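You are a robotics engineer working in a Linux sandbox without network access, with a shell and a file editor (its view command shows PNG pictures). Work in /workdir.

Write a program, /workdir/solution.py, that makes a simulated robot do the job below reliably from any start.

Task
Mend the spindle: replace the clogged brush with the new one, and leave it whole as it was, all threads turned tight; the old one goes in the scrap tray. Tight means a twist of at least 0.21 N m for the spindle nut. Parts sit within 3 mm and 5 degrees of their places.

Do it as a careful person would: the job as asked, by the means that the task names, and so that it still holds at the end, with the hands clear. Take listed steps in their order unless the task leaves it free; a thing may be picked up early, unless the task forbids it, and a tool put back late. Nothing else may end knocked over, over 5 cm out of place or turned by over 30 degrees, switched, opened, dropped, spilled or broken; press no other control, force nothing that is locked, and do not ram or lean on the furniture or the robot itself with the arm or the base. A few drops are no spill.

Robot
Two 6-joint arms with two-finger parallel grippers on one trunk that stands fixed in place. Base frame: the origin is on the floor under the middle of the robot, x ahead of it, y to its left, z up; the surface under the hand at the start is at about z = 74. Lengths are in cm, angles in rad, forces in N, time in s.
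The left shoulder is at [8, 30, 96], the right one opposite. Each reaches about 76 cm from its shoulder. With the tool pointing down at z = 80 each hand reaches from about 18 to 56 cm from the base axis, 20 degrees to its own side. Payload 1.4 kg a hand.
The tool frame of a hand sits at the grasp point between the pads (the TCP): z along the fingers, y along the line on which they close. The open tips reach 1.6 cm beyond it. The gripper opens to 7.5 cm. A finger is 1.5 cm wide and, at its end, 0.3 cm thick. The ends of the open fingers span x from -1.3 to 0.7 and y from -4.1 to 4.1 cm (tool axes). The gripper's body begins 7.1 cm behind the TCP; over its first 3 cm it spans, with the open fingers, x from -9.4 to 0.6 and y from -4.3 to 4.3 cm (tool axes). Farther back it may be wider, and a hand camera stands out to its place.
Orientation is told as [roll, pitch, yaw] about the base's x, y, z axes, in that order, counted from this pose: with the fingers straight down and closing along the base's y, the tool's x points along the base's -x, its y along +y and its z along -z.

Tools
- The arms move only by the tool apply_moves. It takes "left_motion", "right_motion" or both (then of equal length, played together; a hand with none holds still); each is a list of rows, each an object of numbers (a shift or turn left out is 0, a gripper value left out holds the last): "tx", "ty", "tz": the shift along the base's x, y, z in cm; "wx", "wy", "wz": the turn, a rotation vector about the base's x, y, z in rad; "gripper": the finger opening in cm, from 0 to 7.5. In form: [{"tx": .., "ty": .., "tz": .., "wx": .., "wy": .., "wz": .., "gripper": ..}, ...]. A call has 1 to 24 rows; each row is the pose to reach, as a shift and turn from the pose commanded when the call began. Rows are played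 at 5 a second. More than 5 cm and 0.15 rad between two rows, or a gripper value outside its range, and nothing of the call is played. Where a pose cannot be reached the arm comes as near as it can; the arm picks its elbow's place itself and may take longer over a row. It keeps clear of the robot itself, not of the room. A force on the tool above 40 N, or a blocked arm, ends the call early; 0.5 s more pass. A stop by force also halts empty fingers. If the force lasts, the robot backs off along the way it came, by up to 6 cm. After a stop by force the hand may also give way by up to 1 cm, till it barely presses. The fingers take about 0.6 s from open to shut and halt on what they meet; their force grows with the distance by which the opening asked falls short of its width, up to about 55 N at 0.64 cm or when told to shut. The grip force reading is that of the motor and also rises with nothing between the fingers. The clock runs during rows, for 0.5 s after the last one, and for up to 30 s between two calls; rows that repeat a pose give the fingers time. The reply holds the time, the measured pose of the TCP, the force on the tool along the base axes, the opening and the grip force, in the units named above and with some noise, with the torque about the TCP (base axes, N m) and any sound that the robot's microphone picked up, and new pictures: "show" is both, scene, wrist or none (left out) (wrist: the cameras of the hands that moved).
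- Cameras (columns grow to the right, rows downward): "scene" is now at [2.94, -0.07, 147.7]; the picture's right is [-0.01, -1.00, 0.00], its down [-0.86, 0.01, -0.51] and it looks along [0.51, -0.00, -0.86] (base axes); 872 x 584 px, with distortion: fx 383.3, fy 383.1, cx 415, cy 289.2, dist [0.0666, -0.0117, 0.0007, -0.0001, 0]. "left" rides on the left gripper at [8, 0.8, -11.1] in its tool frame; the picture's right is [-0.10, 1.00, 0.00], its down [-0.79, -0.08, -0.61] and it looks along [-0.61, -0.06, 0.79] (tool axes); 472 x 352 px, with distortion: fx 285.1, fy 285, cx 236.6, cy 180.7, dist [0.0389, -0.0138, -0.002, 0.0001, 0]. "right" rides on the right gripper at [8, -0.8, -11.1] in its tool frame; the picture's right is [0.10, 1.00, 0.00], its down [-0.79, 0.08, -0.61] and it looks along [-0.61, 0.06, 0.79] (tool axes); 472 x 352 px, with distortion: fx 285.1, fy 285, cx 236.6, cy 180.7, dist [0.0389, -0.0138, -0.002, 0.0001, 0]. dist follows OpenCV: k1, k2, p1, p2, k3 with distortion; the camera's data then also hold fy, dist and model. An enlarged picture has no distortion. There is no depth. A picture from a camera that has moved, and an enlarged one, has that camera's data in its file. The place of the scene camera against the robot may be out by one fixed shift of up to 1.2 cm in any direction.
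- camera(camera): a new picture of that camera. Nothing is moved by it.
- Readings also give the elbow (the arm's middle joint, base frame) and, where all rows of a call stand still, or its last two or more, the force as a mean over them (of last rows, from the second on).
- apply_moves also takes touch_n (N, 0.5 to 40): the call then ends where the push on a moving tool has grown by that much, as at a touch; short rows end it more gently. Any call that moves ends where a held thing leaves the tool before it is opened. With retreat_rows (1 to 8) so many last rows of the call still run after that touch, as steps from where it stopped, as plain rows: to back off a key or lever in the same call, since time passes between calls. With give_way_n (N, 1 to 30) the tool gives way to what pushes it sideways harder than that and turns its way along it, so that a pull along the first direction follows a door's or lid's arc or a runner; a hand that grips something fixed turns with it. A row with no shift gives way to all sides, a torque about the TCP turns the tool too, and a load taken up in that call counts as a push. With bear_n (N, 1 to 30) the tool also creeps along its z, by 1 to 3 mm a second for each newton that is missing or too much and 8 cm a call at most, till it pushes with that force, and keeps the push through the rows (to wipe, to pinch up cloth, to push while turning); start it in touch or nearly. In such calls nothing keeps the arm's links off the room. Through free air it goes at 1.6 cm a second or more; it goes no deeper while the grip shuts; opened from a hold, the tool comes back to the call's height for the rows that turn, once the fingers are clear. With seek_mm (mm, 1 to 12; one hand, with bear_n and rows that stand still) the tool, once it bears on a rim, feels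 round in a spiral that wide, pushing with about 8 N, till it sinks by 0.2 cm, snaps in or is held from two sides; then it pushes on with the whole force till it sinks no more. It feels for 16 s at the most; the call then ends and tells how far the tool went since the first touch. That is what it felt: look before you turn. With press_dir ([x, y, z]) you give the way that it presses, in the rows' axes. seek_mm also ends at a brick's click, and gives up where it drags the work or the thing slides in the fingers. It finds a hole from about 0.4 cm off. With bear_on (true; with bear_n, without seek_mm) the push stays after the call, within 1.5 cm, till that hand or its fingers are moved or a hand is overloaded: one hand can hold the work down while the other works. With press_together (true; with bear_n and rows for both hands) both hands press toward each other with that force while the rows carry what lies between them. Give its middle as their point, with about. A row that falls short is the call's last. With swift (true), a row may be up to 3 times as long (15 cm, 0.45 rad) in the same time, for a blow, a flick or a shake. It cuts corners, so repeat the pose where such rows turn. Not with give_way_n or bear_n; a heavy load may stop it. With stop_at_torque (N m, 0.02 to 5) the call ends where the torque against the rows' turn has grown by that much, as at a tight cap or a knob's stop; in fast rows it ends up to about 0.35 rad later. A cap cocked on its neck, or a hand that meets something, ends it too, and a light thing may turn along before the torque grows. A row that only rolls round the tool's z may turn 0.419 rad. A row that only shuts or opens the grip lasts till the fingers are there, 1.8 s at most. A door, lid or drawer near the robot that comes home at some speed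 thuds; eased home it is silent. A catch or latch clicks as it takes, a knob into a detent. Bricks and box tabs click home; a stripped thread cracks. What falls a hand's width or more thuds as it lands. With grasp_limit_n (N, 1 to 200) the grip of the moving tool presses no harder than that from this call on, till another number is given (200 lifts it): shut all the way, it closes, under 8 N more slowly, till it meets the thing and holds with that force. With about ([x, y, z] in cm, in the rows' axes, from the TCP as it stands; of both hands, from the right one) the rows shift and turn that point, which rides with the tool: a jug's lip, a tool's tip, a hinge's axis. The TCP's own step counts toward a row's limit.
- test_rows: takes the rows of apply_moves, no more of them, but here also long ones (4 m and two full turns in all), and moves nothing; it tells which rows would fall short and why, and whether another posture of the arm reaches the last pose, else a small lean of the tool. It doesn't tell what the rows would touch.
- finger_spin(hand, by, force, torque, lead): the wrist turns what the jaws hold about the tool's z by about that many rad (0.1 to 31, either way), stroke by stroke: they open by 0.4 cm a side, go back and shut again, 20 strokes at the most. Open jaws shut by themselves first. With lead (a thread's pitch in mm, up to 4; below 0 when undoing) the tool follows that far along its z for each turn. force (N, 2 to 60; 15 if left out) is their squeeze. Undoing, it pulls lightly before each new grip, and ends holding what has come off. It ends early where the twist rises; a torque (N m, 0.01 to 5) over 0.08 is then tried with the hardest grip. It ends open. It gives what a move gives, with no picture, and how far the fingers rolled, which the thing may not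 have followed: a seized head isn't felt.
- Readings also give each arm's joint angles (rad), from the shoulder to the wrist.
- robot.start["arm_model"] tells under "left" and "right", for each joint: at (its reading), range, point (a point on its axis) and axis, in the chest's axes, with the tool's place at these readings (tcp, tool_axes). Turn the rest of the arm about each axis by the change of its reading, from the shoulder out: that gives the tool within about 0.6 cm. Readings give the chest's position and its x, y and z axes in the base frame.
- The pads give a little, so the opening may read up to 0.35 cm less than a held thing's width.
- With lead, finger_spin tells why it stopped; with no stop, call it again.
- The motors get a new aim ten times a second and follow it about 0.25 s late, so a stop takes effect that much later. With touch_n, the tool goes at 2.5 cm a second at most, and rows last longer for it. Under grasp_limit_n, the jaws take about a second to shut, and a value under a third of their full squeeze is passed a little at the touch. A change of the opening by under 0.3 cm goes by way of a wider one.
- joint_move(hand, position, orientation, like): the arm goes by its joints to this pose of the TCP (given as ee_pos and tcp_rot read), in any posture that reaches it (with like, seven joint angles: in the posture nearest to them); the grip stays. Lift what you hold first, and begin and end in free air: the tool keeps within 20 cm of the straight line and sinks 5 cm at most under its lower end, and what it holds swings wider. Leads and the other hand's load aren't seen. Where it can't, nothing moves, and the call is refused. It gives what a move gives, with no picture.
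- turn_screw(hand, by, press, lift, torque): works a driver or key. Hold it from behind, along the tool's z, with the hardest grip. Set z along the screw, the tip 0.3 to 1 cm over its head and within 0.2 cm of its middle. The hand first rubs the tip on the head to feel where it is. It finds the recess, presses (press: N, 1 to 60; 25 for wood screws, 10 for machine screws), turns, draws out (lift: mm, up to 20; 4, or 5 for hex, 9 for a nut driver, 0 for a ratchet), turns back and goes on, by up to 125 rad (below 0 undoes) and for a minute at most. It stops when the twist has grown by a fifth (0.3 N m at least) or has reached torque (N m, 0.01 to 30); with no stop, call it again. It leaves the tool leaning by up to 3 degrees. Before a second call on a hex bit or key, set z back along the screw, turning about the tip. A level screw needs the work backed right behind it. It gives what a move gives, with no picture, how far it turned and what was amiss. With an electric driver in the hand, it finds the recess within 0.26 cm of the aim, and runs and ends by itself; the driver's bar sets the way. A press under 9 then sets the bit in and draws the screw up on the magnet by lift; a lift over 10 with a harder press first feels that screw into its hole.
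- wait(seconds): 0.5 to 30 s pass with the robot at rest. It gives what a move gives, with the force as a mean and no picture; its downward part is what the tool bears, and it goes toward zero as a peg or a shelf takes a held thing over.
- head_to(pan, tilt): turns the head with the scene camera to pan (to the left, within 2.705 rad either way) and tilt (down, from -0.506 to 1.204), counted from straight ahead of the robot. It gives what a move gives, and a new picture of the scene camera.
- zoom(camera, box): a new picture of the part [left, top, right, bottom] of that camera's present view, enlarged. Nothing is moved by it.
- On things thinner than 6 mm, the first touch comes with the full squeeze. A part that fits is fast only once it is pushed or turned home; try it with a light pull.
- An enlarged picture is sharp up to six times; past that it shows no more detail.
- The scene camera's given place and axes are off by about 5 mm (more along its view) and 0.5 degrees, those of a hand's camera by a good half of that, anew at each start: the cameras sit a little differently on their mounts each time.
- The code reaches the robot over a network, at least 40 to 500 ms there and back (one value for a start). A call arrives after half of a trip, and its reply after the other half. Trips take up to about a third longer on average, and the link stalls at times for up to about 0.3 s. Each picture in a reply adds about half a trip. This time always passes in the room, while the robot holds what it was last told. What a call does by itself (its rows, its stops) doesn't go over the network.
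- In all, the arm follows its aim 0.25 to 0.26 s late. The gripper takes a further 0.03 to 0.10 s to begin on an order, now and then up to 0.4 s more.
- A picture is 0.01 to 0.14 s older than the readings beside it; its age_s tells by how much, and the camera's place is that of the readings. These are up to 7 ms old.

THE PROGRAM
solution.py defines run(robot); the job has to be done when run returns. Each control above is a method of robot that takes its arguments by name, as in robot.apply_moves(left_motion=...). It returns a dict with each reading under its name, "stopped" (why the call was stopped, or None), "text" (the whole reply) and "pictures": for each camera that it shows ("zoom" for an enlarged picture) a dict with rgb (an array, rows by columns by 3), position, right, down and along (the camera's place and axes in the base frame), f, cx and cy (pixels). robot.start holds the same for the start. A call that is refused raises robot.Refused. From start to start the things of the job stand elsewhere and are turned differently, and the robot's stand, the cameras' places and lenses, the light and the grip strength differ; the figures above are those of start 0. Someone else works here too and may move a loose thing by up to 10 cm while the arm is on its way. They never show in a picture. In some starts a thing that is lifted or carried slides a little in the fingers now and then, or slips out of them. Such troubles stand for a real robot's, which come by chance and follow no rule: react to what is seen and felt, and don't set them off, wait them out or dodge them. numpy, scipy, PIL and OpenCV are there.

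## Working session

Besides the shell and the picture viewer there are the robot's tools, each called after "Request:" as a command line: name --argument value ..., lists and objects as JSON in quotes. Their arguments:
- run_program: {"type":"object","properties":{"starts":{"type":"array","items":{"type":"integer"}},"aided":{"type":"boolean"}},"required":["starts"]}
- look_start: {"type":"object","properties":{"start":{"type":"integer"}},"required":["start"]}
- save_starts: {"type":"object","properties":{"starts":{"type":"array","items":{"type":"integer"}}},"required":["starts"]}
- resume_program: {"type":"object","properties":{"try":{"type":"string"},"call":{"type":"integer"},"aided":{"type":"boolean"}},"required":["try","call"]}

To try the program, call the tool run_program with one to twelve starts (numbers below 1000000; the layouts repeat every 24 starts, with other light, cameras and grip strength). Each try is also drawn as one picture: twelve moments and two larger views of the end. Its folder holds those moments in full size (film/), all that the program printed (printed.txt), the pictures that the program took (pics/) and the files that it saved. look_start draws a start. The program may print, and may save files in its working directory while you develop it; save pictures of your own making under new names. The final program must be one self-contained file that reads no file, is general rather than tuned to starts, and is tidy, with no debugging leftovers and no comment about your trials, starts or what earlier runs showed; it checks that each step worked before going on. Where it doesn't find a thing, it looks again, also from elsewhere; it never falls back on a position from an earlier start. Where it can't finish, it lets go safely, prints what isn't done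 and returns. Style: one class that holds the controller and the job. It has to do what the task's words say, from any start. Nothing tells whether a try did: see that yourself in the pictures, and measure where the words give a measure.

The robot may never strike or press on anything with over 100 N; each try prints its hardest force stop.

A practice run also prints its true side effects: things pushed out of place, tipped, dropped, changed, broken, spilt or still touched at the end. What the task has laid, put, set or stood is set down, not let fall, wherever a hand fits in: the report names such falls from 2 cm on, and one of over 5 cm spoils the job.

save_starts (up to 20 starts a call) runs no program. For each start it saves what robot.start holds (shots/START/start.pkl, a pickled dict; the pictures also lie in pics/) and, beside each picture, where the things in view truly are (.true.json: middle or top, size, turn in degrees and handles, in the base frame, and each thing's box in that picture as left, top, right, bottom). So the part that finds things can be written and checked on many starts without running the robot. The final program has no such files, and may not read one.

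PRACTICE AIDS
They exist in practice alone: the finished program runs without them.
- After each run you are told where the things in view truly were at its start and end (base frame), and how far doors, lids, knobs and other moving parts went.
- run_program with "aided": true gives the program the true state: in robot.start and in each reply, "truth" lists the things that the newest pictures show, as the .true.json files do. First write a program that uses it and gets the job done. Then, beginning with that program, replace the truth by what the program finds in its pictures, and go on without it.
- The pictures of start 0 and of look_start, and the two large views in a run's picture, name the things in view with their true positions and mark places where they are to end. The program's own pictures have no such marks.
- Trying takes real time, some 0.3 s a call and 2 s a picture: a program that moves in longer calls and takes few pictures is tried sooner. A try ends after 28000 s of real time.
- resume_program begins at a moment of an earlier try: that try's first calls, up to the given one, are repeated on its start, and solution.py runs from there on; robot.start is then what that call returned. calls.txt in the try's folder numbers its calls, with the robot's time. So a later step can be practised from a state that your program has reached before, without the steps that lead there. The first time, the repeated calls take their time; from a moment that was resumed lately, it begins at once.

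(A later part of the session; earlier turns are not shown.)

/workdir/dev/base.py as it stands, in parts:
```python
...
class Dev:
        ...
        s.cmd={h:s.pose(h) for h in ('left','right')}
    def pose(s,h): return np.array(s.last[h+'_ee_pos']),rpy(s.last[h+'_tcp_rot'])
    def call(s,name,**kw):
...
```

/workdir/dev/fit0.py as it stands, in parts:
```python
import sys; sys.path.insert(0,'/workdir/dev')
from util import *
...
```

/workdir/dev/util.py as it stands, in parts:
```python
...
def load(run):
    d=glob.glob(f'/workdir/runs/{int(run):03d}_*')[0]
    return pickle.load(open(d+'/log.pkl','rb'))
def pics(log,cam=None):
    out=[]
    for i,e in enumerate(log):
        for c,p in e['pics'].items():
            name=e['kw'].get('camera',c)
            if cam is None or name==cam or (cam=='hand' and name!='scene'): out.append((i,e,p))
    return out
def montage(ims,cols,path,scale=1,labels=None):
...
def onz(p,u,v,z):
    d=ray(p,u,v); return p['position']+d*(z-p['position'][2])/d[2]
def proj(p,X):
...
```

View /workdir/view/a.png

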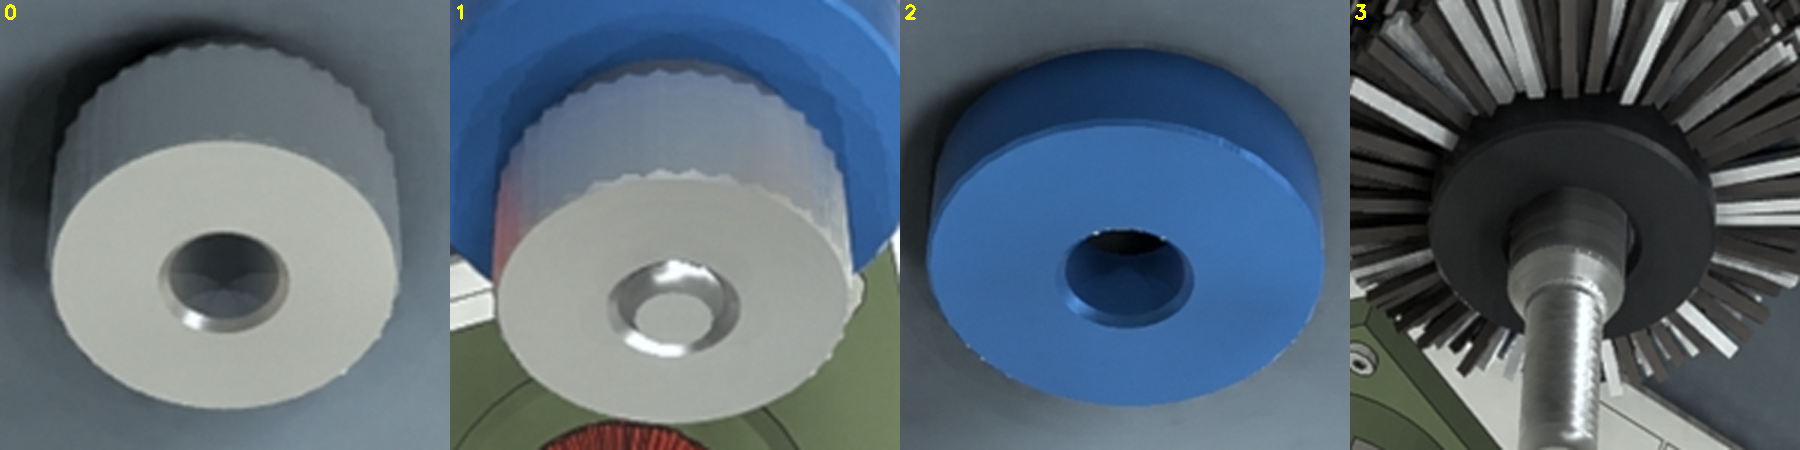

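```bash
mkdir -p /workdir/src; cd /workdir; cat > src/a_geometry.py <<'EOF'
"""Replace the clogged brush of the deflashing spindle.

The head camera finds the things on the mat.  The hand camera then fits edge models of the
spindle and its parts; these fits correct the arm's readings and tell how a part lies in the
fingers.  Lengths are in cm, angles in rad, poses are 4 x 4 matrices in the base frame.
"""
from types import SimpleNamespace

import cv2
import numpy as np

TABLE = 74.0
UP = np.array([0.0, 0.0, 1.0])
FINGERS_DOWN = np.diag([-1.0, 1.0, -1.0])
DEG = np.pi / 180


# ---------------------------------------------------------------------------- geometry

def rotation(vector):
    return cv2.Rodrigues(np.asarray(vector, float))[0]


def rotation_vector(matrix):
    return cv2.Rodrigues(np.ascontiguousarray(matrix))[0].ravel()


def about(axis, angle):
    """Rotation matrices about a base axis (0, 1, 2) for one angle or an array of them."""
    angle = np.asarray(angle, float)
    i, j = (axis + 1) % 3, (axis + 2) % 3
    matrix = np.zeros(angle.shape + (3, 3))
    matrix[..., axis, axis] = 1
    matrix[..., i, i] = matrix[..., j, j] = np.cos(angle)
    matrix[..., j, i] = np.sin(angle)
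    matrix[..., i, j] = -np.sin(angle)
    return matrix


def pose(position, matrix=np.eye(3)):
    result = np.zeros(np.shape(matrix)[:-2] + (4, 4))
    result[..., :3, :3], result[..., :3, 3], result[..., 3, 3] = matrix, position, 1
    return result


def inverse(frame):
    return np.linalg.inv(frame)


def carry(frame, points):
    """Points given in a frame, told in the frame's parent."""
    return np.asarray(points, float) @ frame[:3, :3].T + frame[:3, 3]


def shifted(frame, shift):
    result = frame.copy()
    result[..., :3, 3] += shift
    return result


def twisted(frame, twist, pivot):
    """A frame shifted by twist[:3] and turned about the pivot by twist[3:]."""
    turn = rotation(twist[3:])
    return pose(pivot + turn @ (frame[:3, 3] - pivot) + twist[:3], turn @ frame[:3, :3])


def twist_between(start, end):
    return np.r_[end[:3, 3] - start[:3, 3], rotation_vector(end[:3, :3] @ start[:3, :3].T)]


def spread(shift, turn):
    """Covariance of a twist from its standard deviations along and about the three axes."""
    return np.diag(np.r_[np.ones(3) * shift, np.ones(3) * turn] ** 2)


def wrap(angle):
    return (angle + np.pi) % (2 * np.pi) - np.pi


def lean(frame):
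    """Angle of a frame's z axis from the vertical."""
    return float(np.arccos(min(1.0, abs(frame[2, 2]))))

EOF
cat > src/b_shapes.py <<'EOF'

# ---------------------------------------------------------------------------- shapes
# A shape stands on z = 0 around its z axis.  solids (z0, z1, r0, r1) hide what lies behind
# them; rings (z, r, x, y), the outlines of walls (z0, z1, r) and plate edges are tracked.

def shape(solids=(), rings=(), walls=(), plate=None):
    rings = [tuple(ring) + (0.0, 0.0)[len(ring) - 2:] for ring in rings]
    return SimpleNamespace(solids=list(solids), rings=rings, walls=list(walls), plate=plate)


def stacked(base, parts):
    """The base shape with the given parts on their seats."""
    whole = shape(base.solids, base.rings, base.walls, base.plate)
    for part in parts:
        up = part.seat
        whole.solids += [(a + up, b + up, r0, r1) for a, b, r0, r1 in part.shape.solids]
        whole.rings += [(z + up, r, x, y) for z, r, x, y in part.shape.rings]
        whole.walls += [(a + up, b + up, r) for a, b, r in part.shape.walls]
    return whole


SHAFT_TIP = 15.97
BOLTS = [(x, y) for x in (-4.0, 4.0) for y in (-5.0, 5.0)]
SPINDLE = shape(
    solids=[(0, 6.16, 4.0, 4.0), (6.16, 6.76, 4.0, 3.6), (6.76, 7.3, 3.6, 1.4), (7.3, 8.4, 1.4, 1.4),
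            (8.4, 9.2, 2.0, 2.0), (9.2, 13.9, 0.6, 0.6), (13.9, SHAFT_TIP, 0.38, 0.36)],
    rings=[(6.16, 4.0), (8.39, 1.995), (9.16, 1.995), (SHAFT_TIP, 0.29)]
    + [(1.53, r, x, y) for x, y in BOLTS for r in (0.59, 0.22)],
    walls=[(1.5, 6.1, 4.0), (9.4, 13.7, 0.595), (14.3, 15.7, 0.37)],
    plate=(5.11, 6.19, 0.2, 1.04))
NUT_SHAPE = shape([(0, 1.6, 1.38, 1.36)], [(1.6, 1.35), (1.6, 0.5), (0.05, 1.38)], [(0.2, 1.4, 1.39)])
FLANGE_SHAPE = shape([(0, 1.1, 2.1, 2.08)], [(1.07, 2.08), (1.1, 0.72), (0.05, 2.1)], [(0.2, 0.9, 2.1)])
BRUSH_SHAPE = shape([(0.3, 3.6, 2.65, 2.65), (0, 4.0, 1.4, 1.38)], [(3.97, 1.38), (4.0, 0.72)])
EOF
cat > src/c_vision.py <<'EOF'


def outline(body, eye):
    """Points and tangents of a shape's edges as they can be seen from the eye."""
    pieces = []

    def line(start, end):
        start, end = np.array(start, float), np.array(end, float)
        length = np.linalg.norm(end - start)
        count = int(min(16, 2 + 3 * length))
        share = (np.arange(count)[:, None] + 0.5) / count
        pieces.append((start + share * (end - start), np.tile((end - start) / length, (count, 1))))

    for z, radius, x, y in body.rings:
        count = int(np.clip(32 * radius, 10, 64))
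        angle = np.arange(count) * 2 * np.pi / count
        cos, sin = np.cos(angle), np.sin(angle)
        pieces.append((np.c_[x + radius * cos, y + radius * sin, 0 * cos + z], np.c_[-sin, cos, 0 * cos]))
    for low, high, radius in body.walls:
        half = np.arccos(min(1.0, radius / np.hypot(eye[0], eye[1])))
        for angle in np.arctan2(eye[1], eye[0]) + np.array([-half, half]):
            x, y = radius * np.cos(angle), radius * np.sin(angle)
            line((x, y, low), (x, y, high))
    if body.plate:
        x, y, low, high = body.plate
        for side in (-1, 1):
            z = low if side * eye[0] > x else high
            line((side * x, 0.5 - y, z), (side * x, y - 0.5, z))
            z = low if side * eye[1] > y else high
            line((0.5 - x, side * y, z), (x - 0.5, side * y, z))
    points, tangents = (np.vstack(column) for column in zip(*pieces))
    rays = eye - points
    rays /= np.linalg.norm(rays, axis=1)[:, None]
    probes = points[:, None] + rays[:, None] * np.r_[0.02, 0.1:1:0.1, 1:12:0.25][:, None]
    radial, z = np.hypot(probes[..., 0], probes[..., 1]), probes[..., 2]
    hidden = np.zeros(len(points), bool)
    for low, high, r0, r1 in body.solids:
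        limit = r0 + (r1 - r0) * (z - low) / (high - low) - 0.03
        hidden |= ((z > low) & (z < high) & (radial < limit)).any(1)
    return points[~hidden], tangents[~hidden]


# ---------------------------------------------------------------------------- pictures

def make_view(picture, frame):
    """An undistorted picture with its camera's pose; pixels marked in `covered` are ignored."""
    rgb = np.asarray(picture["rgb"], np.uint8)
    tone = cv2.GaussianBlur(16 * np.sqrt(rgb.astype(np.float32)), (0, 0), 0.8)
    grain = float(np.median(np.linalg.norm(tone[:, 1:] - tone[:, :-1], axis=2)))
    return SimpleNamespace(rgb=rgb, tone=tone, faint=max(5.0, 3 * grain), pose=frame, f=picture["f"],
                           centre=np.array([picture["cx"], picture["cy"]]),
                           covered=np.zeros(rgb.shape[:2], np.uint8))


def camera_pose(picture):
    left, _, right = np.linalg.svd(np.array([picture["right"], picture["down"], picture["along"]]).T)
    return pose(picture["position"], left @ right)


def project(view, points):
    local = (np.asarray(points, float) - view.pose[:3, 3]) @ view.pose[:3, :3]
    return view.centre + view.f * local[..., :2] / np.maximum(local[..., 2:], 0.5)


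def sample(image, pixels):
    pixels = np.asarray(pixels, np.float32)
    return cv2.remap(image, pixels[..., 0], pixels[..., 1], cv2.INTER_LINEAR)


def in_sight(view, pixels):
    height, width = view.covered.shape
    inside = ((pixels > 3) & (pixels < [width - 4, height - 4])).all(-1)
    index = np.where(inside[..., None], pixels, 0).astype(int)
    return inside & (view.covered[index[..., 1], index[..., 0]] == 0)


def cover(view, points):
    """Ignore the part of a view that the hull of these points takes up."""
    hull = cv2.convexHull(np.clip(project(view, points), -5000, 5000).astype(np.int32))
    cv2.fillConvexPoly(view.covered, hull, 1)


def edge_geometry(view, edges, frame, pivot):
    """Pixels and normals of the visible model edges, and how a twist of the model moves them."""
    points, tangents = edges(carry(inverse(frame), view.pose[:3, 3]))
    points, tangents = carry(frame, points), tangents @ frame[:3, :3].T
    pixels = project(view, points)
    along = project(view, points + 0.01 * tangents) - pixels
    normals = along[:, ::-1] * [1, -1] / (np.linalg.norm(along, axis=1)[:, None] + 1e-9)
    motions = [np.tile(axis, (len(points), 1)) for axis in np.eye(3)]
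    motions += [np.cross(axis, points - pivot) for axis in np.eye(3)]
    slopes = np.stack([(project(view, points + 1e-3 * m) - pixels) / 1e-3 for m in motions], axis=2)
    keep = in_sight(view, pixels)
    return pixels[keep], normals[keep], slopes[keep]


def nearest_edges(view, pixels, normals, width):
    """Offset along each normal to the likeliest edge in the picture, and its weight (0 to 1)."""
    steps = np.arange(-int(3 * width) - 3, int(3 * width) + 3.1, 0.5)
    across = pixels[:, None] + normals[:, None] * steps[:, None]
    sideways = (normals[:, ::-1] * [1, -1])[:, None]
    profile = sum(sample(view.tone, across + k * sideways) for k in (-1.5, 0, 1.5)) / 3
    slope = np.linalg.norm(profile[:, 2:] - profile[:, :-2], axis=2)
    before, here, after = slope[:, :-2], slope[:, 1:-1], slope[:, 2:]
    peak = (here >= before) & (here > after)
    offset = steps[2:-2] + peak * 0.25 * (before - after) / np.minimum(before - 2 * here + after, -1e-6)
    weight = peak * here ** 2 / (here ** 2 + view.faint ** 2) * np.exp(-0.5 * (offset / width) ** 2)
    best = np.arange(len(pixels)), weight.argmax(1)
    return offset[best], weight[best]


def edge_maps(view, blur):
    """For eight directions: how clearly an edge runs across that direction at each pixel."""
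    smooth = cv2.GaussianBlur(view.tone, (0, 0), 0.8)
    dx, dy = (cv2.Sobel(smooth, -1, a, 1 - a) / 8 for a in (1, 0))
    xx, yy, xy = (dx * dx).sum(2), (dy * dy).sum(2), (dx * dy).sum(2)
    scale = (view.covered == 0) / (xx + yy + view.faint ** 2)
    cos, sin = (cv2.GaussianBlur((m * scale).astype(np.float32), (0, 0), blur) for m in (xx - yy, 2 * xy))
    return np.stack([cos * np.cos(k * np.pi / 4) + sin * np.sin(k * np.pi / 4) for k in range(8)])


def first_guesses(view, edges, frame, prior, pivot):
    """Twists within the prior that lay the model's edges roughly on those of the picture."""
    pixels, normals, slopes = edge_geometry(view, edges, frame, pivot)
    if len(pixels) < 12:
        return []
    common = slopes.mean(0)
    twists = np.random.default_rng(0).normal(size=(60, 6)) @ np.linalg.cholesky(prior).T
    twists[0] = 0
    warps = np.einsum("nij,kj->kni", slopes - common, twists)
    count = int(np.clip(3 * (warps ** 2).sum(2).mean(), 4, 60))
    reach = int(np.clip(3 * np.sqrt(np.linalg.eigvalsh(common @ prior @ common.T)[-1]), 4, 110))
    pad = reach + 60
    maps = np.pad(edge_maps(view, 1.5), ((0, 0), (pad, pad), (pad, pad)))
    bins = np.round(np.arctan2(normals[:, 1], normals[:, 0]) * 8 / np.pi).astype(int) % 8
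    found = []
    for twist, warp in zip(twists[:count], warps):
        corners = np.round(pixels + np.clip(warp, -55, 55)).astype(int) + pad - reach
        score = sum(maps[b, v:v + 2 * reach + 1, u:u + 2 * reach + 1] for b, (u, v) in zip(bins, corners))
        v, u = np.unravel_index(score.argmax(), score.shape)
        shift = np.linalg.pinv(common[:, :3]) @ (np.array([u, v]) - reach - common @ twist)
        found.append((score.max(), twist + np.r_[shift, 0, 0, 0]))
    return [twist for _, twist in sorted(found, key=lambda item: -item[0])[:4]]


def fit(view, edges, frame, prior, pivot):
    """Fit a model to a view.  edges(eye) gives its visible edges, frame its expected pose and
    prior the covariance of that pose as a twist about the pivot.  The result's support is the
    share of the model's edges that the picture confirms."""
    firmness = np.linalg.inv(prior)
    best = SimpleNamespace(pose=frame, twist=np.zeros(6), cov=prior, support=0.0, merit=-np.inf)
    for twist in first_guesses(view, edges, frame, prior, pivot):
        for width in (3.0, 2.5, 2.0, 1.5, 1.2, 1.0, 1.0, 1.0):
            pixels, normals, slopes = edge_geometry(view, edges, twisted(frame, twist, pivot),
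                                                    pivot + twist[:3])
            if len(pixels) < 12:
                break
            offset, weight = nearest_edges(view, pixels, normals, width)
            rows = np.einsum("ni,nij->nj", normals, slopes)
            cov = np.linalg.inv(rows.T @ (rows * weight[:, None]) + firmness)
            twist = twist + cov @ (rows.T @ (weight * offset) - firmness @ twist)
        else:
            merit = weight.mean() - 0.002 * twist @ firmness @ twist
            if merit > best.merit:
                best = SimpleNamespace(pose=twisted(frame, twist, pivot), twist=twist, cov=cov,
                                       support=float(weight.mean()), merit=merit)
    return best


def fit_shape(view, body, frame, prior, pivot):
    return fit(view, lambda eye: outline(body, eye), frame, prior, pivot)
EOF
cat > dev/vt.py <<'EOF'
import sys; sys.path.insert(0,'/workdir/dev')
from util import *
import time
exec(''.join(open(f).read() for f in sorted(glob.glob('/workdir/src/[a-c]_*.py'))))
NS=SimpleNamespace
PARTS=dict(brush=NS(shape=BRUSH_SHAPE,seat=9.2),flange=NS(shape=FLANGE_SHAPE,seat=13.2),nut=NS(shape=NUT_SHAPE,seat=14.3))
def V(p): return make_view(p,camera_pose(p))
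def tool(e,h): 
    r=e[h+'_tcp_rot']; return pose(e[h+'_ee_pos'],about(2,r[2])@about(1,r[1])@about(0,r[0])@FINGERS_DOWN)
def draw(v,items,im=None):
    im=v.rgb.copy() if im is None else im
    im[v.covered>0]=im[v.covered>0]//2+np.array([40,0,40],np.uint8)
    for body,T in items:
        e=body if callable(body) else (lambda eye:outline(body,eye))
        px,n,_=edge_geometry(v,e,T,T[:3,3])
        if not len(px): continue
        o,w=nearest_edges(v,px,n,1.0)
        for a,ww in zip(px,w): cv2.circle(im,tuple(np.round(a*8).astype(int)),8,(0,255,0) if ww>.3 else (255,0,255),-1,8,3)
    return im
EOF
cat > dev/t1.py <<'EOF'
from vt import *
from scipy.optimize import least_squares
H8=pics(load(8),'hand'); H5=pics(load(5),'hand'); H4=pics(load(4),'hand')
S=pose([44.3,-6,74]); P=list(PARTS.values())
rng=np.random.default_rng(1)
ims=[]
for (i,e,p),n in ((H4[0],3),(H4[1],3),(H8[11],0),(H8[13],0),(H5[8],3),(H8[3],2),(H8[7],1),(H8[12],0)):
    v=V(p); body=stacked(SPINDLE,P[:n]); piv=np.array([44.3,-6,90])
    prior=spread(0.7,3*DEG) if p['f']<400 else spread(0.3,1*DEG)
    S0=twisted(S,np.r_[0.2,-0.3,-0.3,-1.25*DEG,1.6*DEG,0],piv)
    out=[];t=time.time()
    for k in range(8):
        x=np.sqrt(np.diag(prior))*rng.normal(size=6)*(k>0)
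        r=fit_shape(v,body,twisted(S0,x,piv),prior,piv)
        out.append(np.r_[carry(r.pose,[0,0,16])-piv,r.pose[:2,2]/DEG,r.support])
        if k==0: ims.append(draw(v,[(body,r.pose)]))
    out=np.array(out); print(n,'%.2fs'%((time.time()-t)/8),out[0],'dev',np.abs(out-out[0]).max(0))
montage(ims,4,'view/a.png')
EOF
python3 dev/t1.py
```

```text
3 0.23s [ 0.065 -0.27  -0.786  1.623  1.216  0.779] dev [0.013 0.007 0.013 0.039 0.014 0.002]
3 0.21s [-0.014 -0.361 -0.501  1.551  1.295  0.804] dev [0.012 0.006 0.013 0.391 0.019 0.063]
0 0.16s [ 0.136 -0.392 -0.9    1.78   1.144  0.792] dev [0.268 0.165 0.204 1.331 0.508 0.091]
0 0.16s [ 0.438 -0.024 -1.083  1.669  1.151  0.8  ] dev [0.351 0.219 0.154 1.946 0.997 0.085]
3 0.17s [ 0.23  -0.171 -0.316  1.168  1.529  0.709] dev [0.014 0.012 0.013 0.461 0.451 0.021]
2 0.14s [ 0.279 -0.388 -0.432  1.698  1.211  0.749] dev [0.005 0.009 0.009 0.197 0.073 0.007]
1 0.10s [-0.054 -0.325 -0.282  0.838 -0.096  0.658] dev [0.263 0.193 0.27  0.355 0.11  0.056]
0 0.10s [ 0.088 -0.421 -0.835  1.637  1.081  0.818] dev [0.012 0.009 0.011 0.056 0.046 0.005]
```

```bash
cd /workdir; python3 - <<'EOF'
s=open('src/c_vision.py').read()
a=s.index('def first_guesses'); b=s.index('def fit_shape')
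s=s[:a]+'''def first_guesses(view, edges, frame, doubt, pivot):
    """Twists within the doubt (a covariance) that lay the model's edges roughly on the picture's."""
    pixels, normals, slopes = edge_geometry(view, edges, frame, pivot)
    if len(pixels) < 12:
        return []
    common = slopes.mean(0)
    twists = np.random.default_rng(0).normal(size=(80, 6)) @ np.linalg.cholesky(doubt).T
    twists[0] = 0
    warps = np.einsum("nij,kj->kni", slopes - common, twists)
    count = int(np.clip(6 * (warps ** 2).sum(2).mean(), 8, 80))
    reach = int(np.clip(3 * np.sqrt(np.linalg.eigvalsh(common @ doubt @ common.T)[-1]), 4, 110))
    pad = reach + 60
    maps = np.pad(edge_maps(view), ((0, 0), (pad, pad), (pad, pad)))
    bins = np.round(np.arctan2(normals[:, 1], normals[:, 0]) * 8 / np.pi).astype(int) % 8
    found = []
    for twist, warp in zip(twists[:count], warps):
        corners = np.round(pixels + np.clip(warp, -55, 55)).astype(int) + pad - reach
        score = sum(maps[b, v:v + 2 * reach + 1, u:u + 2 * reach + 1] for b, (u, v) in zip(bins, corners))
        v, u = np.unravel_index(score.argmax(), score.shape)
        shift = np.linalg.pinv(common[:, :3]) @ (np.array([u, v]) - reach - common @ twist)
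        found.append((score.max(), twist + np.r_[shift, 0, 0, 0]))
    return [twist for _, twist in sorted(found, key=lambda item: -item[0])[:3]]


def fit(view, edges, frame, prior, pivot):
    """Fit a model to a view.  edges(eye) gives its visible edges, frame its expected pose and
    prior the covariance of that pose as a twist about the pivot.  The result's support is the
    share of the model's edges that the picture confirms."""
    firmness = np.linalg.inv(prior)
    best = SimpleNamespace(pose=frame, twist=np.zeros(6), cov=prior, support=0.0, merit=-np.inf)
    for narrowing in (1.0, 0.25, 0.06):
        start = best
        for guess in first_guesses(view, edges, start.pose, narrowing * prior, pivot + start.twist[:3]):
            twist = start.twist + guess
            for width in (2.5, 2.0, 1.5, 1.2, 1.0, 1.0, 1.0):
                pixels, normals, slopes = edge_geometry(view, edges, twisted(frame, twist, pivot),
                                                        pivot + twist[:3])
                if len(pixels) < 12:
                    break
                offset, weight = nearest_edges(view, pixels, normals, width)
                rows = np.einsum("ni,nij->nj", normals, slopes)
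                cov = np.linalg.inv(rows.T @ (rows * weight[:, None]) + firmness)
                twist = twist + cov @ (rows.T @ (weight * offset) - firmness @ twist)
            else:
                merit = weight.mean() - 0.002 * twist @ firmness @ twist
                if merit > best.merit:
                    best = SimpleNamespace(pose=twisted(frame, twist, pivot), twist=twist, cov=cov,
                                           support=float(weight.mean()), merit=merit)
    return best


'''+s[b:]
s=s.replace('def edge_maps(view, blur):','def edge_maps(view):').replace('(0, 0), blur)','(0, 0), 1.5)')
open('src/c_vision.py','w').write(s)
EOF
python3 dev/t1.py
cat > dev/t2.py <<'EOF'
from vt import *
# finger outline model from all start pictures
from scipy.optimize import least_squares
def und(p):
    K=np.array([[p['f'],0,p['cx']],[0,p['fy'],p['cy']],[0,0,1]]); K2=K.copy(); K2[1,1]=p['f']
    q=dict(p); q['rgb']=cv2.undistort(p['rgb'],K,p['dist'],None,K2); return q
ims=[]
def fingers(m,half):
    P=[];T=[]
    for s in (-1,1):
        pts=[(m[0],half,-1.5),(m[1],half,1.3),(m[1]+.3,half,m[2]),(.3,half,m[2]),(.5,half+m[3],1.45),(.6,half+m[4],.2),(.6,half+m[5],-.3),(.6,half+m[6],-2.5)]
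        pts=np.array(pts)*[1,s,1]
        for a,b,n in ((0,1,10),(2,3,5),(4,5,8),(6,7,10)):
            t=(np.arange(n)[:,None]+.5)/n; d=pts[b]-pts[a]
            P.append(pts[a]+t*d); T.append(np.tile(d/np.linalg.norm(d),(n,1)))
    return np.vstack(P),np.vstack(T)
if __name__=='__main__':
  m=np.array([-3.2,-.65,1.6,.18,.4,.55,1.5])
  for i,h in ((0,'right'),(1,'right'),(2,'left'),(3,'left')):
    s=pickle.load(open(f'shots/{i}/start.pkl','rb')); v=V(und(s['pictures'][h])); T=tool(s,h)
    print(carry(inverse(T),v.pose[:3,3]))
    im=cv2.resize(v.rgb,None,fx=3,fy=3,interpolation=cv2.INTER_CUBIC)
    for a in project(v,carry(T,fingers(m,3.75)[0])): cv2.circle(im,tuple(np.round((a+.5)*3-.5).astype(int)),2,(0,255,0),-1)
    ims.append(im[340:760,280:1180])
  montage(ims,2,'view/a.png')
EOF
python3 dev/t2.py
```

```text
3 0.45s [ 0.062 -0.271 -0.784  1.609  1.216  0.778] dev [0.009 0.008 0.01  0.026 0.023 0.001]
3 0.45s [-0.014 -0.361 -0.502  1.549  1.297  0.805] dev [0.007 0.004 0.01  0.021 0.013 0.002]
0 0.32s [ 0.136 -0.392 -0.9    1.784  1.146  0.792] dev [0.012 0.008 0.01  0.041 0.013 0.002]
0 0.33s [ 0.439 -0.023 -1.084  1.67   1.151  0.8  ] dev [0.006 0.002 0.002 0.016 0.007 0.002]
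3 0.36s [ 0.232 -0.171 -0.318  1.174  1.533  0.708] dev [0.014 0.012 0.009 0.479 0.455 0.019]
2 0.29s [ 0.278 -0.388 -0.431  1.698  1.211  0.75 ] dev [0.005 0.009 0.01  0.2   0.068 0.006]
1 0.20s [-0.053 -0.325 -0.282  0.846 -0.094  0.658] dev [0.26  0.19  0.266 0.342 0.143 0.056]
0 0.20s [ 0.085 -0.423 -0.832  1.635  1.087  0.819] dev [0.009 0.007 0.008 0.048 0.039 0.005]
[  7.842  -0.727 -11.128]
[  7.902  -0.944 -11.121]
[  8.026   0.756 -11.256]
[  8.006   0.8   -11.27 ]
```

View /workdir/view/a.png

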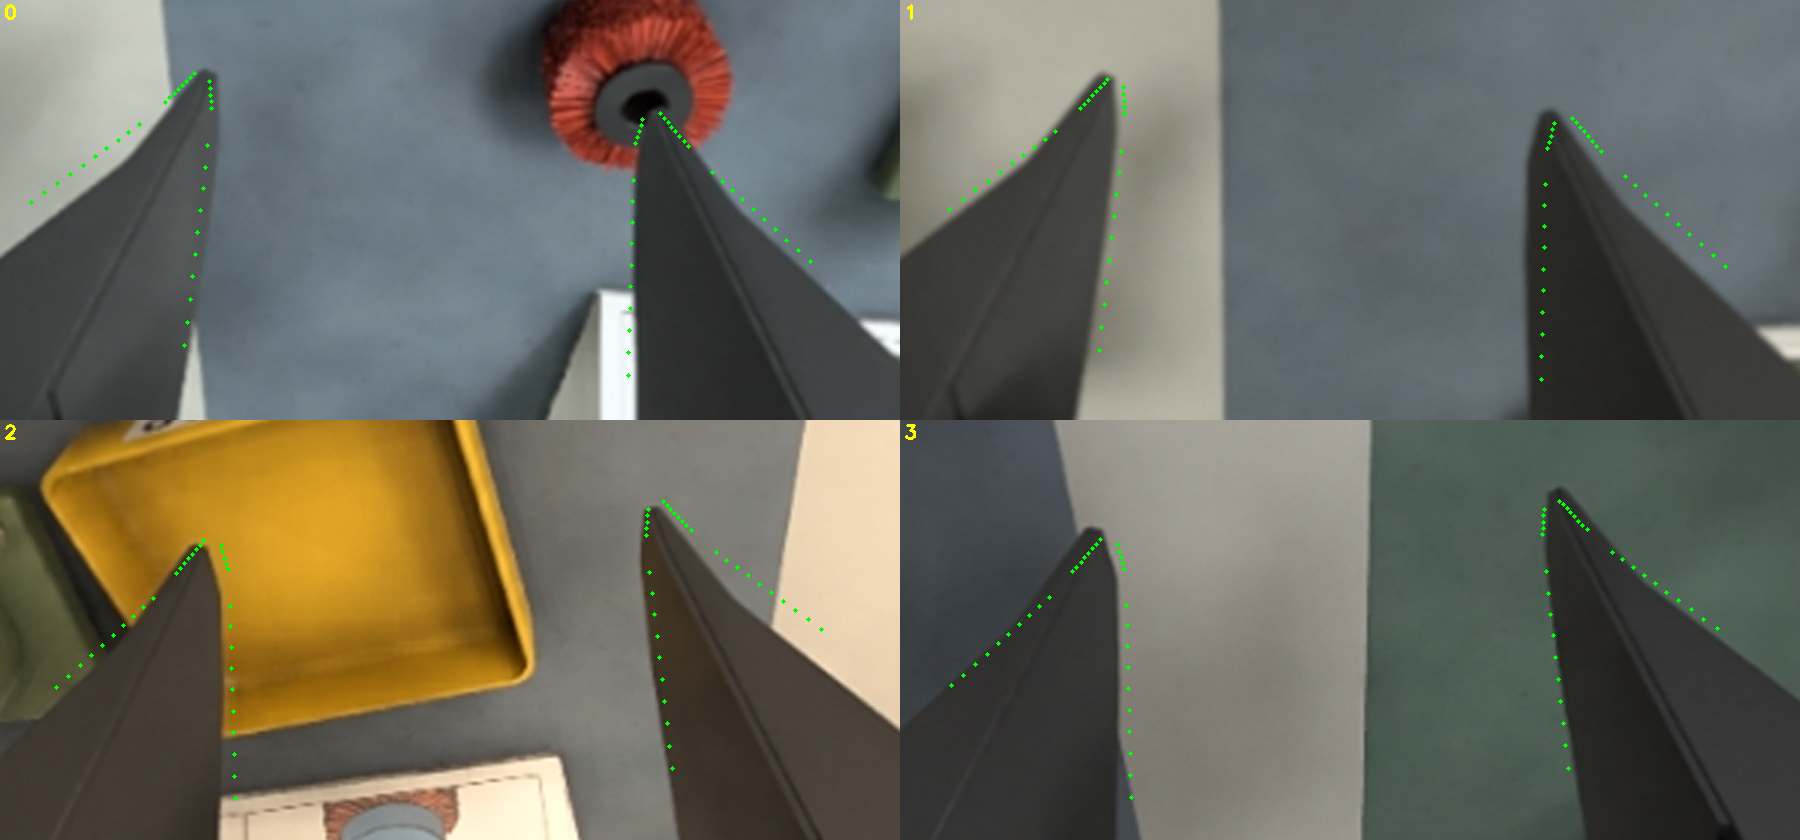

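```bash
cd /workdir; cat > dev/t3.py <<'EOF'
from t2 import *
def fingers(m,half=3.75):
    P=[];T=[]
    for s in (-1,1):
        pts=[(m[0],half,-1.5),(m[1],half,1.3),(-.25,half,m[2]),(.35,half,m[2]),(.6,half+m[3],1.3),(.6,half+m[4],-.2),(.6,half+m[5],-.9),(.6,half+m[6],-3.),(.5,half+.03,m[7]),(.5,half+.11,m[7])]
        pts=np.array(pts)*[1,s,1]
        for a,b,n in ((0,1,12),(2,3,4),(4,5,8),(6,7,12),(8,9,2)):
            t=(np.arange(n)[:,None]+.5)/n; d=pts[b]-pts[a]
            P.append(pts[a]+t*d); T.append(np.tile(d/np.linalg.norm(d),(n,1)))
    return np.vstack(P),np.vstack(T)
m=np.array([-3.2,-.65,1.6,.2,.42,.6,1.45,1.65])
D=[]
for i in range(40):
    s=pickle.load(open(f'shots/{i}/start.pkl','rb'))
    for h in ('left','right'): D.append((V(und(s['pictures'][h])),tool(s,h),h))
prior=spread(.25,.25*DEG)
for it in range(4):
    R=[fit(v,lambda e:fingers(m),T,prior,T[:3,3]) for v,T,h in D]
    off=np.array([T[:3,:3].T@r.twist[:3] for r,(v,T,h) in zip(R,D)])
    print(m,'sup',np.percentile([r.support for r in R],[0,10,50]),'mean',off.mean(0),'sd',off.std(0))
    if it==3: break
    A=[]
    for r,(v,T,h) in zip(R,D):
        px,n,_=edge_geometry(v,lambda e:fingers(m),r.pose,T[:3,3]); o,w=nearest_edges(v,px,n,2. if it==0 else 1.2); A.append((px+n*o[:,None],n,w))
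    def res(x):
        X=fingers(x)[0]; out=[]; offs=[]
        for r,(v,T,h),(q,n,w),o in zip(R,D,A,off):
            W=carry(r.pose,X); e=((project(v,W)-q)*n).sum(1)*np.sqrt(w)
            J=np.stack([((project(v,W+1e-3*T[:3,k])-project(v,W))*n).sum(1)/1e-3 for k in range(3)],1)*np.sqrt(w)[:,None]
            t=-np.linalg.lstsq(J,e,rcond=None)[0]; out.append(e+J@t); offs.append(o+t)
        return np.concatenate(out+[np.mean(offs,0)*300])
    m=least_squares(res,m,max_nfev=5).x
print(off[0::2].mean(0),off[1::2].mean(0),np.abs(off).max(0))
mt=np.array([carry(inverse(T),v.pose[:3,3]) for v,T,h in D])
print('given mount sd',mt[0::2].std(0),mt[0::2].mean(0),'true mount sd',(mt-off)[0::2].std(0),(mt-off)[1::2].std(0),(mt-off)[1::2].mean(0))
k=np.argsort([r.support for r in R])[:3]
montage([cv2.resize(draw(D[i][0],[(lambda e:fingers(m),R[i].pose)])[110:250,90:390],None,fx=2,fy=2) for i in k],3,'view/a.png')
EOF
time python3 dev/t3.py
```

```text
[-3.2  -0.65  1.6   0.2   0.42  0.6   1.45  1.65] sup [0.649 0.719 0.775] mean [ 0.173 -0.054 -0.185] sd [0.253 0.19  0.29 ]
[-2.635 -0.66   1.437  0.341  0.612  0.704  1.561  1.694] sup [0.782 0.824 0.9  ] mean [-0.    -0.053  0.012] sd [0.259 0.192 0.297]
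[-2.727 -0.645  1.441  0.349  0.616  0.7    1.559  1.676] sup [0.793 0.835 0.908] mean [ 0.005 -0.053 -0.   ] sd [0.26  0.192 0.298]
[-2.734 -0.643  1.441  0.35   0.616  0.698  1.557  1.675] sup [0.794 0.833 0.909] mean [ 0.006 -0.053 -0.001] sd [0.26  0.192 0.298]
[ 0.051 -0.063 -0.054] [-0.039 -0.042  0.052] [0.589 0.587 0.635]
given mount sd [0.015 0.017 0.015] [  8.005   0.78  -11.244] true mount sd [0.202 0.163 0.302] [0.278 0.179 0.282] [  8.051  -0.763 -11.194]
real	0m29.404s
user	0m28.137s
sys	0m2.123s
```

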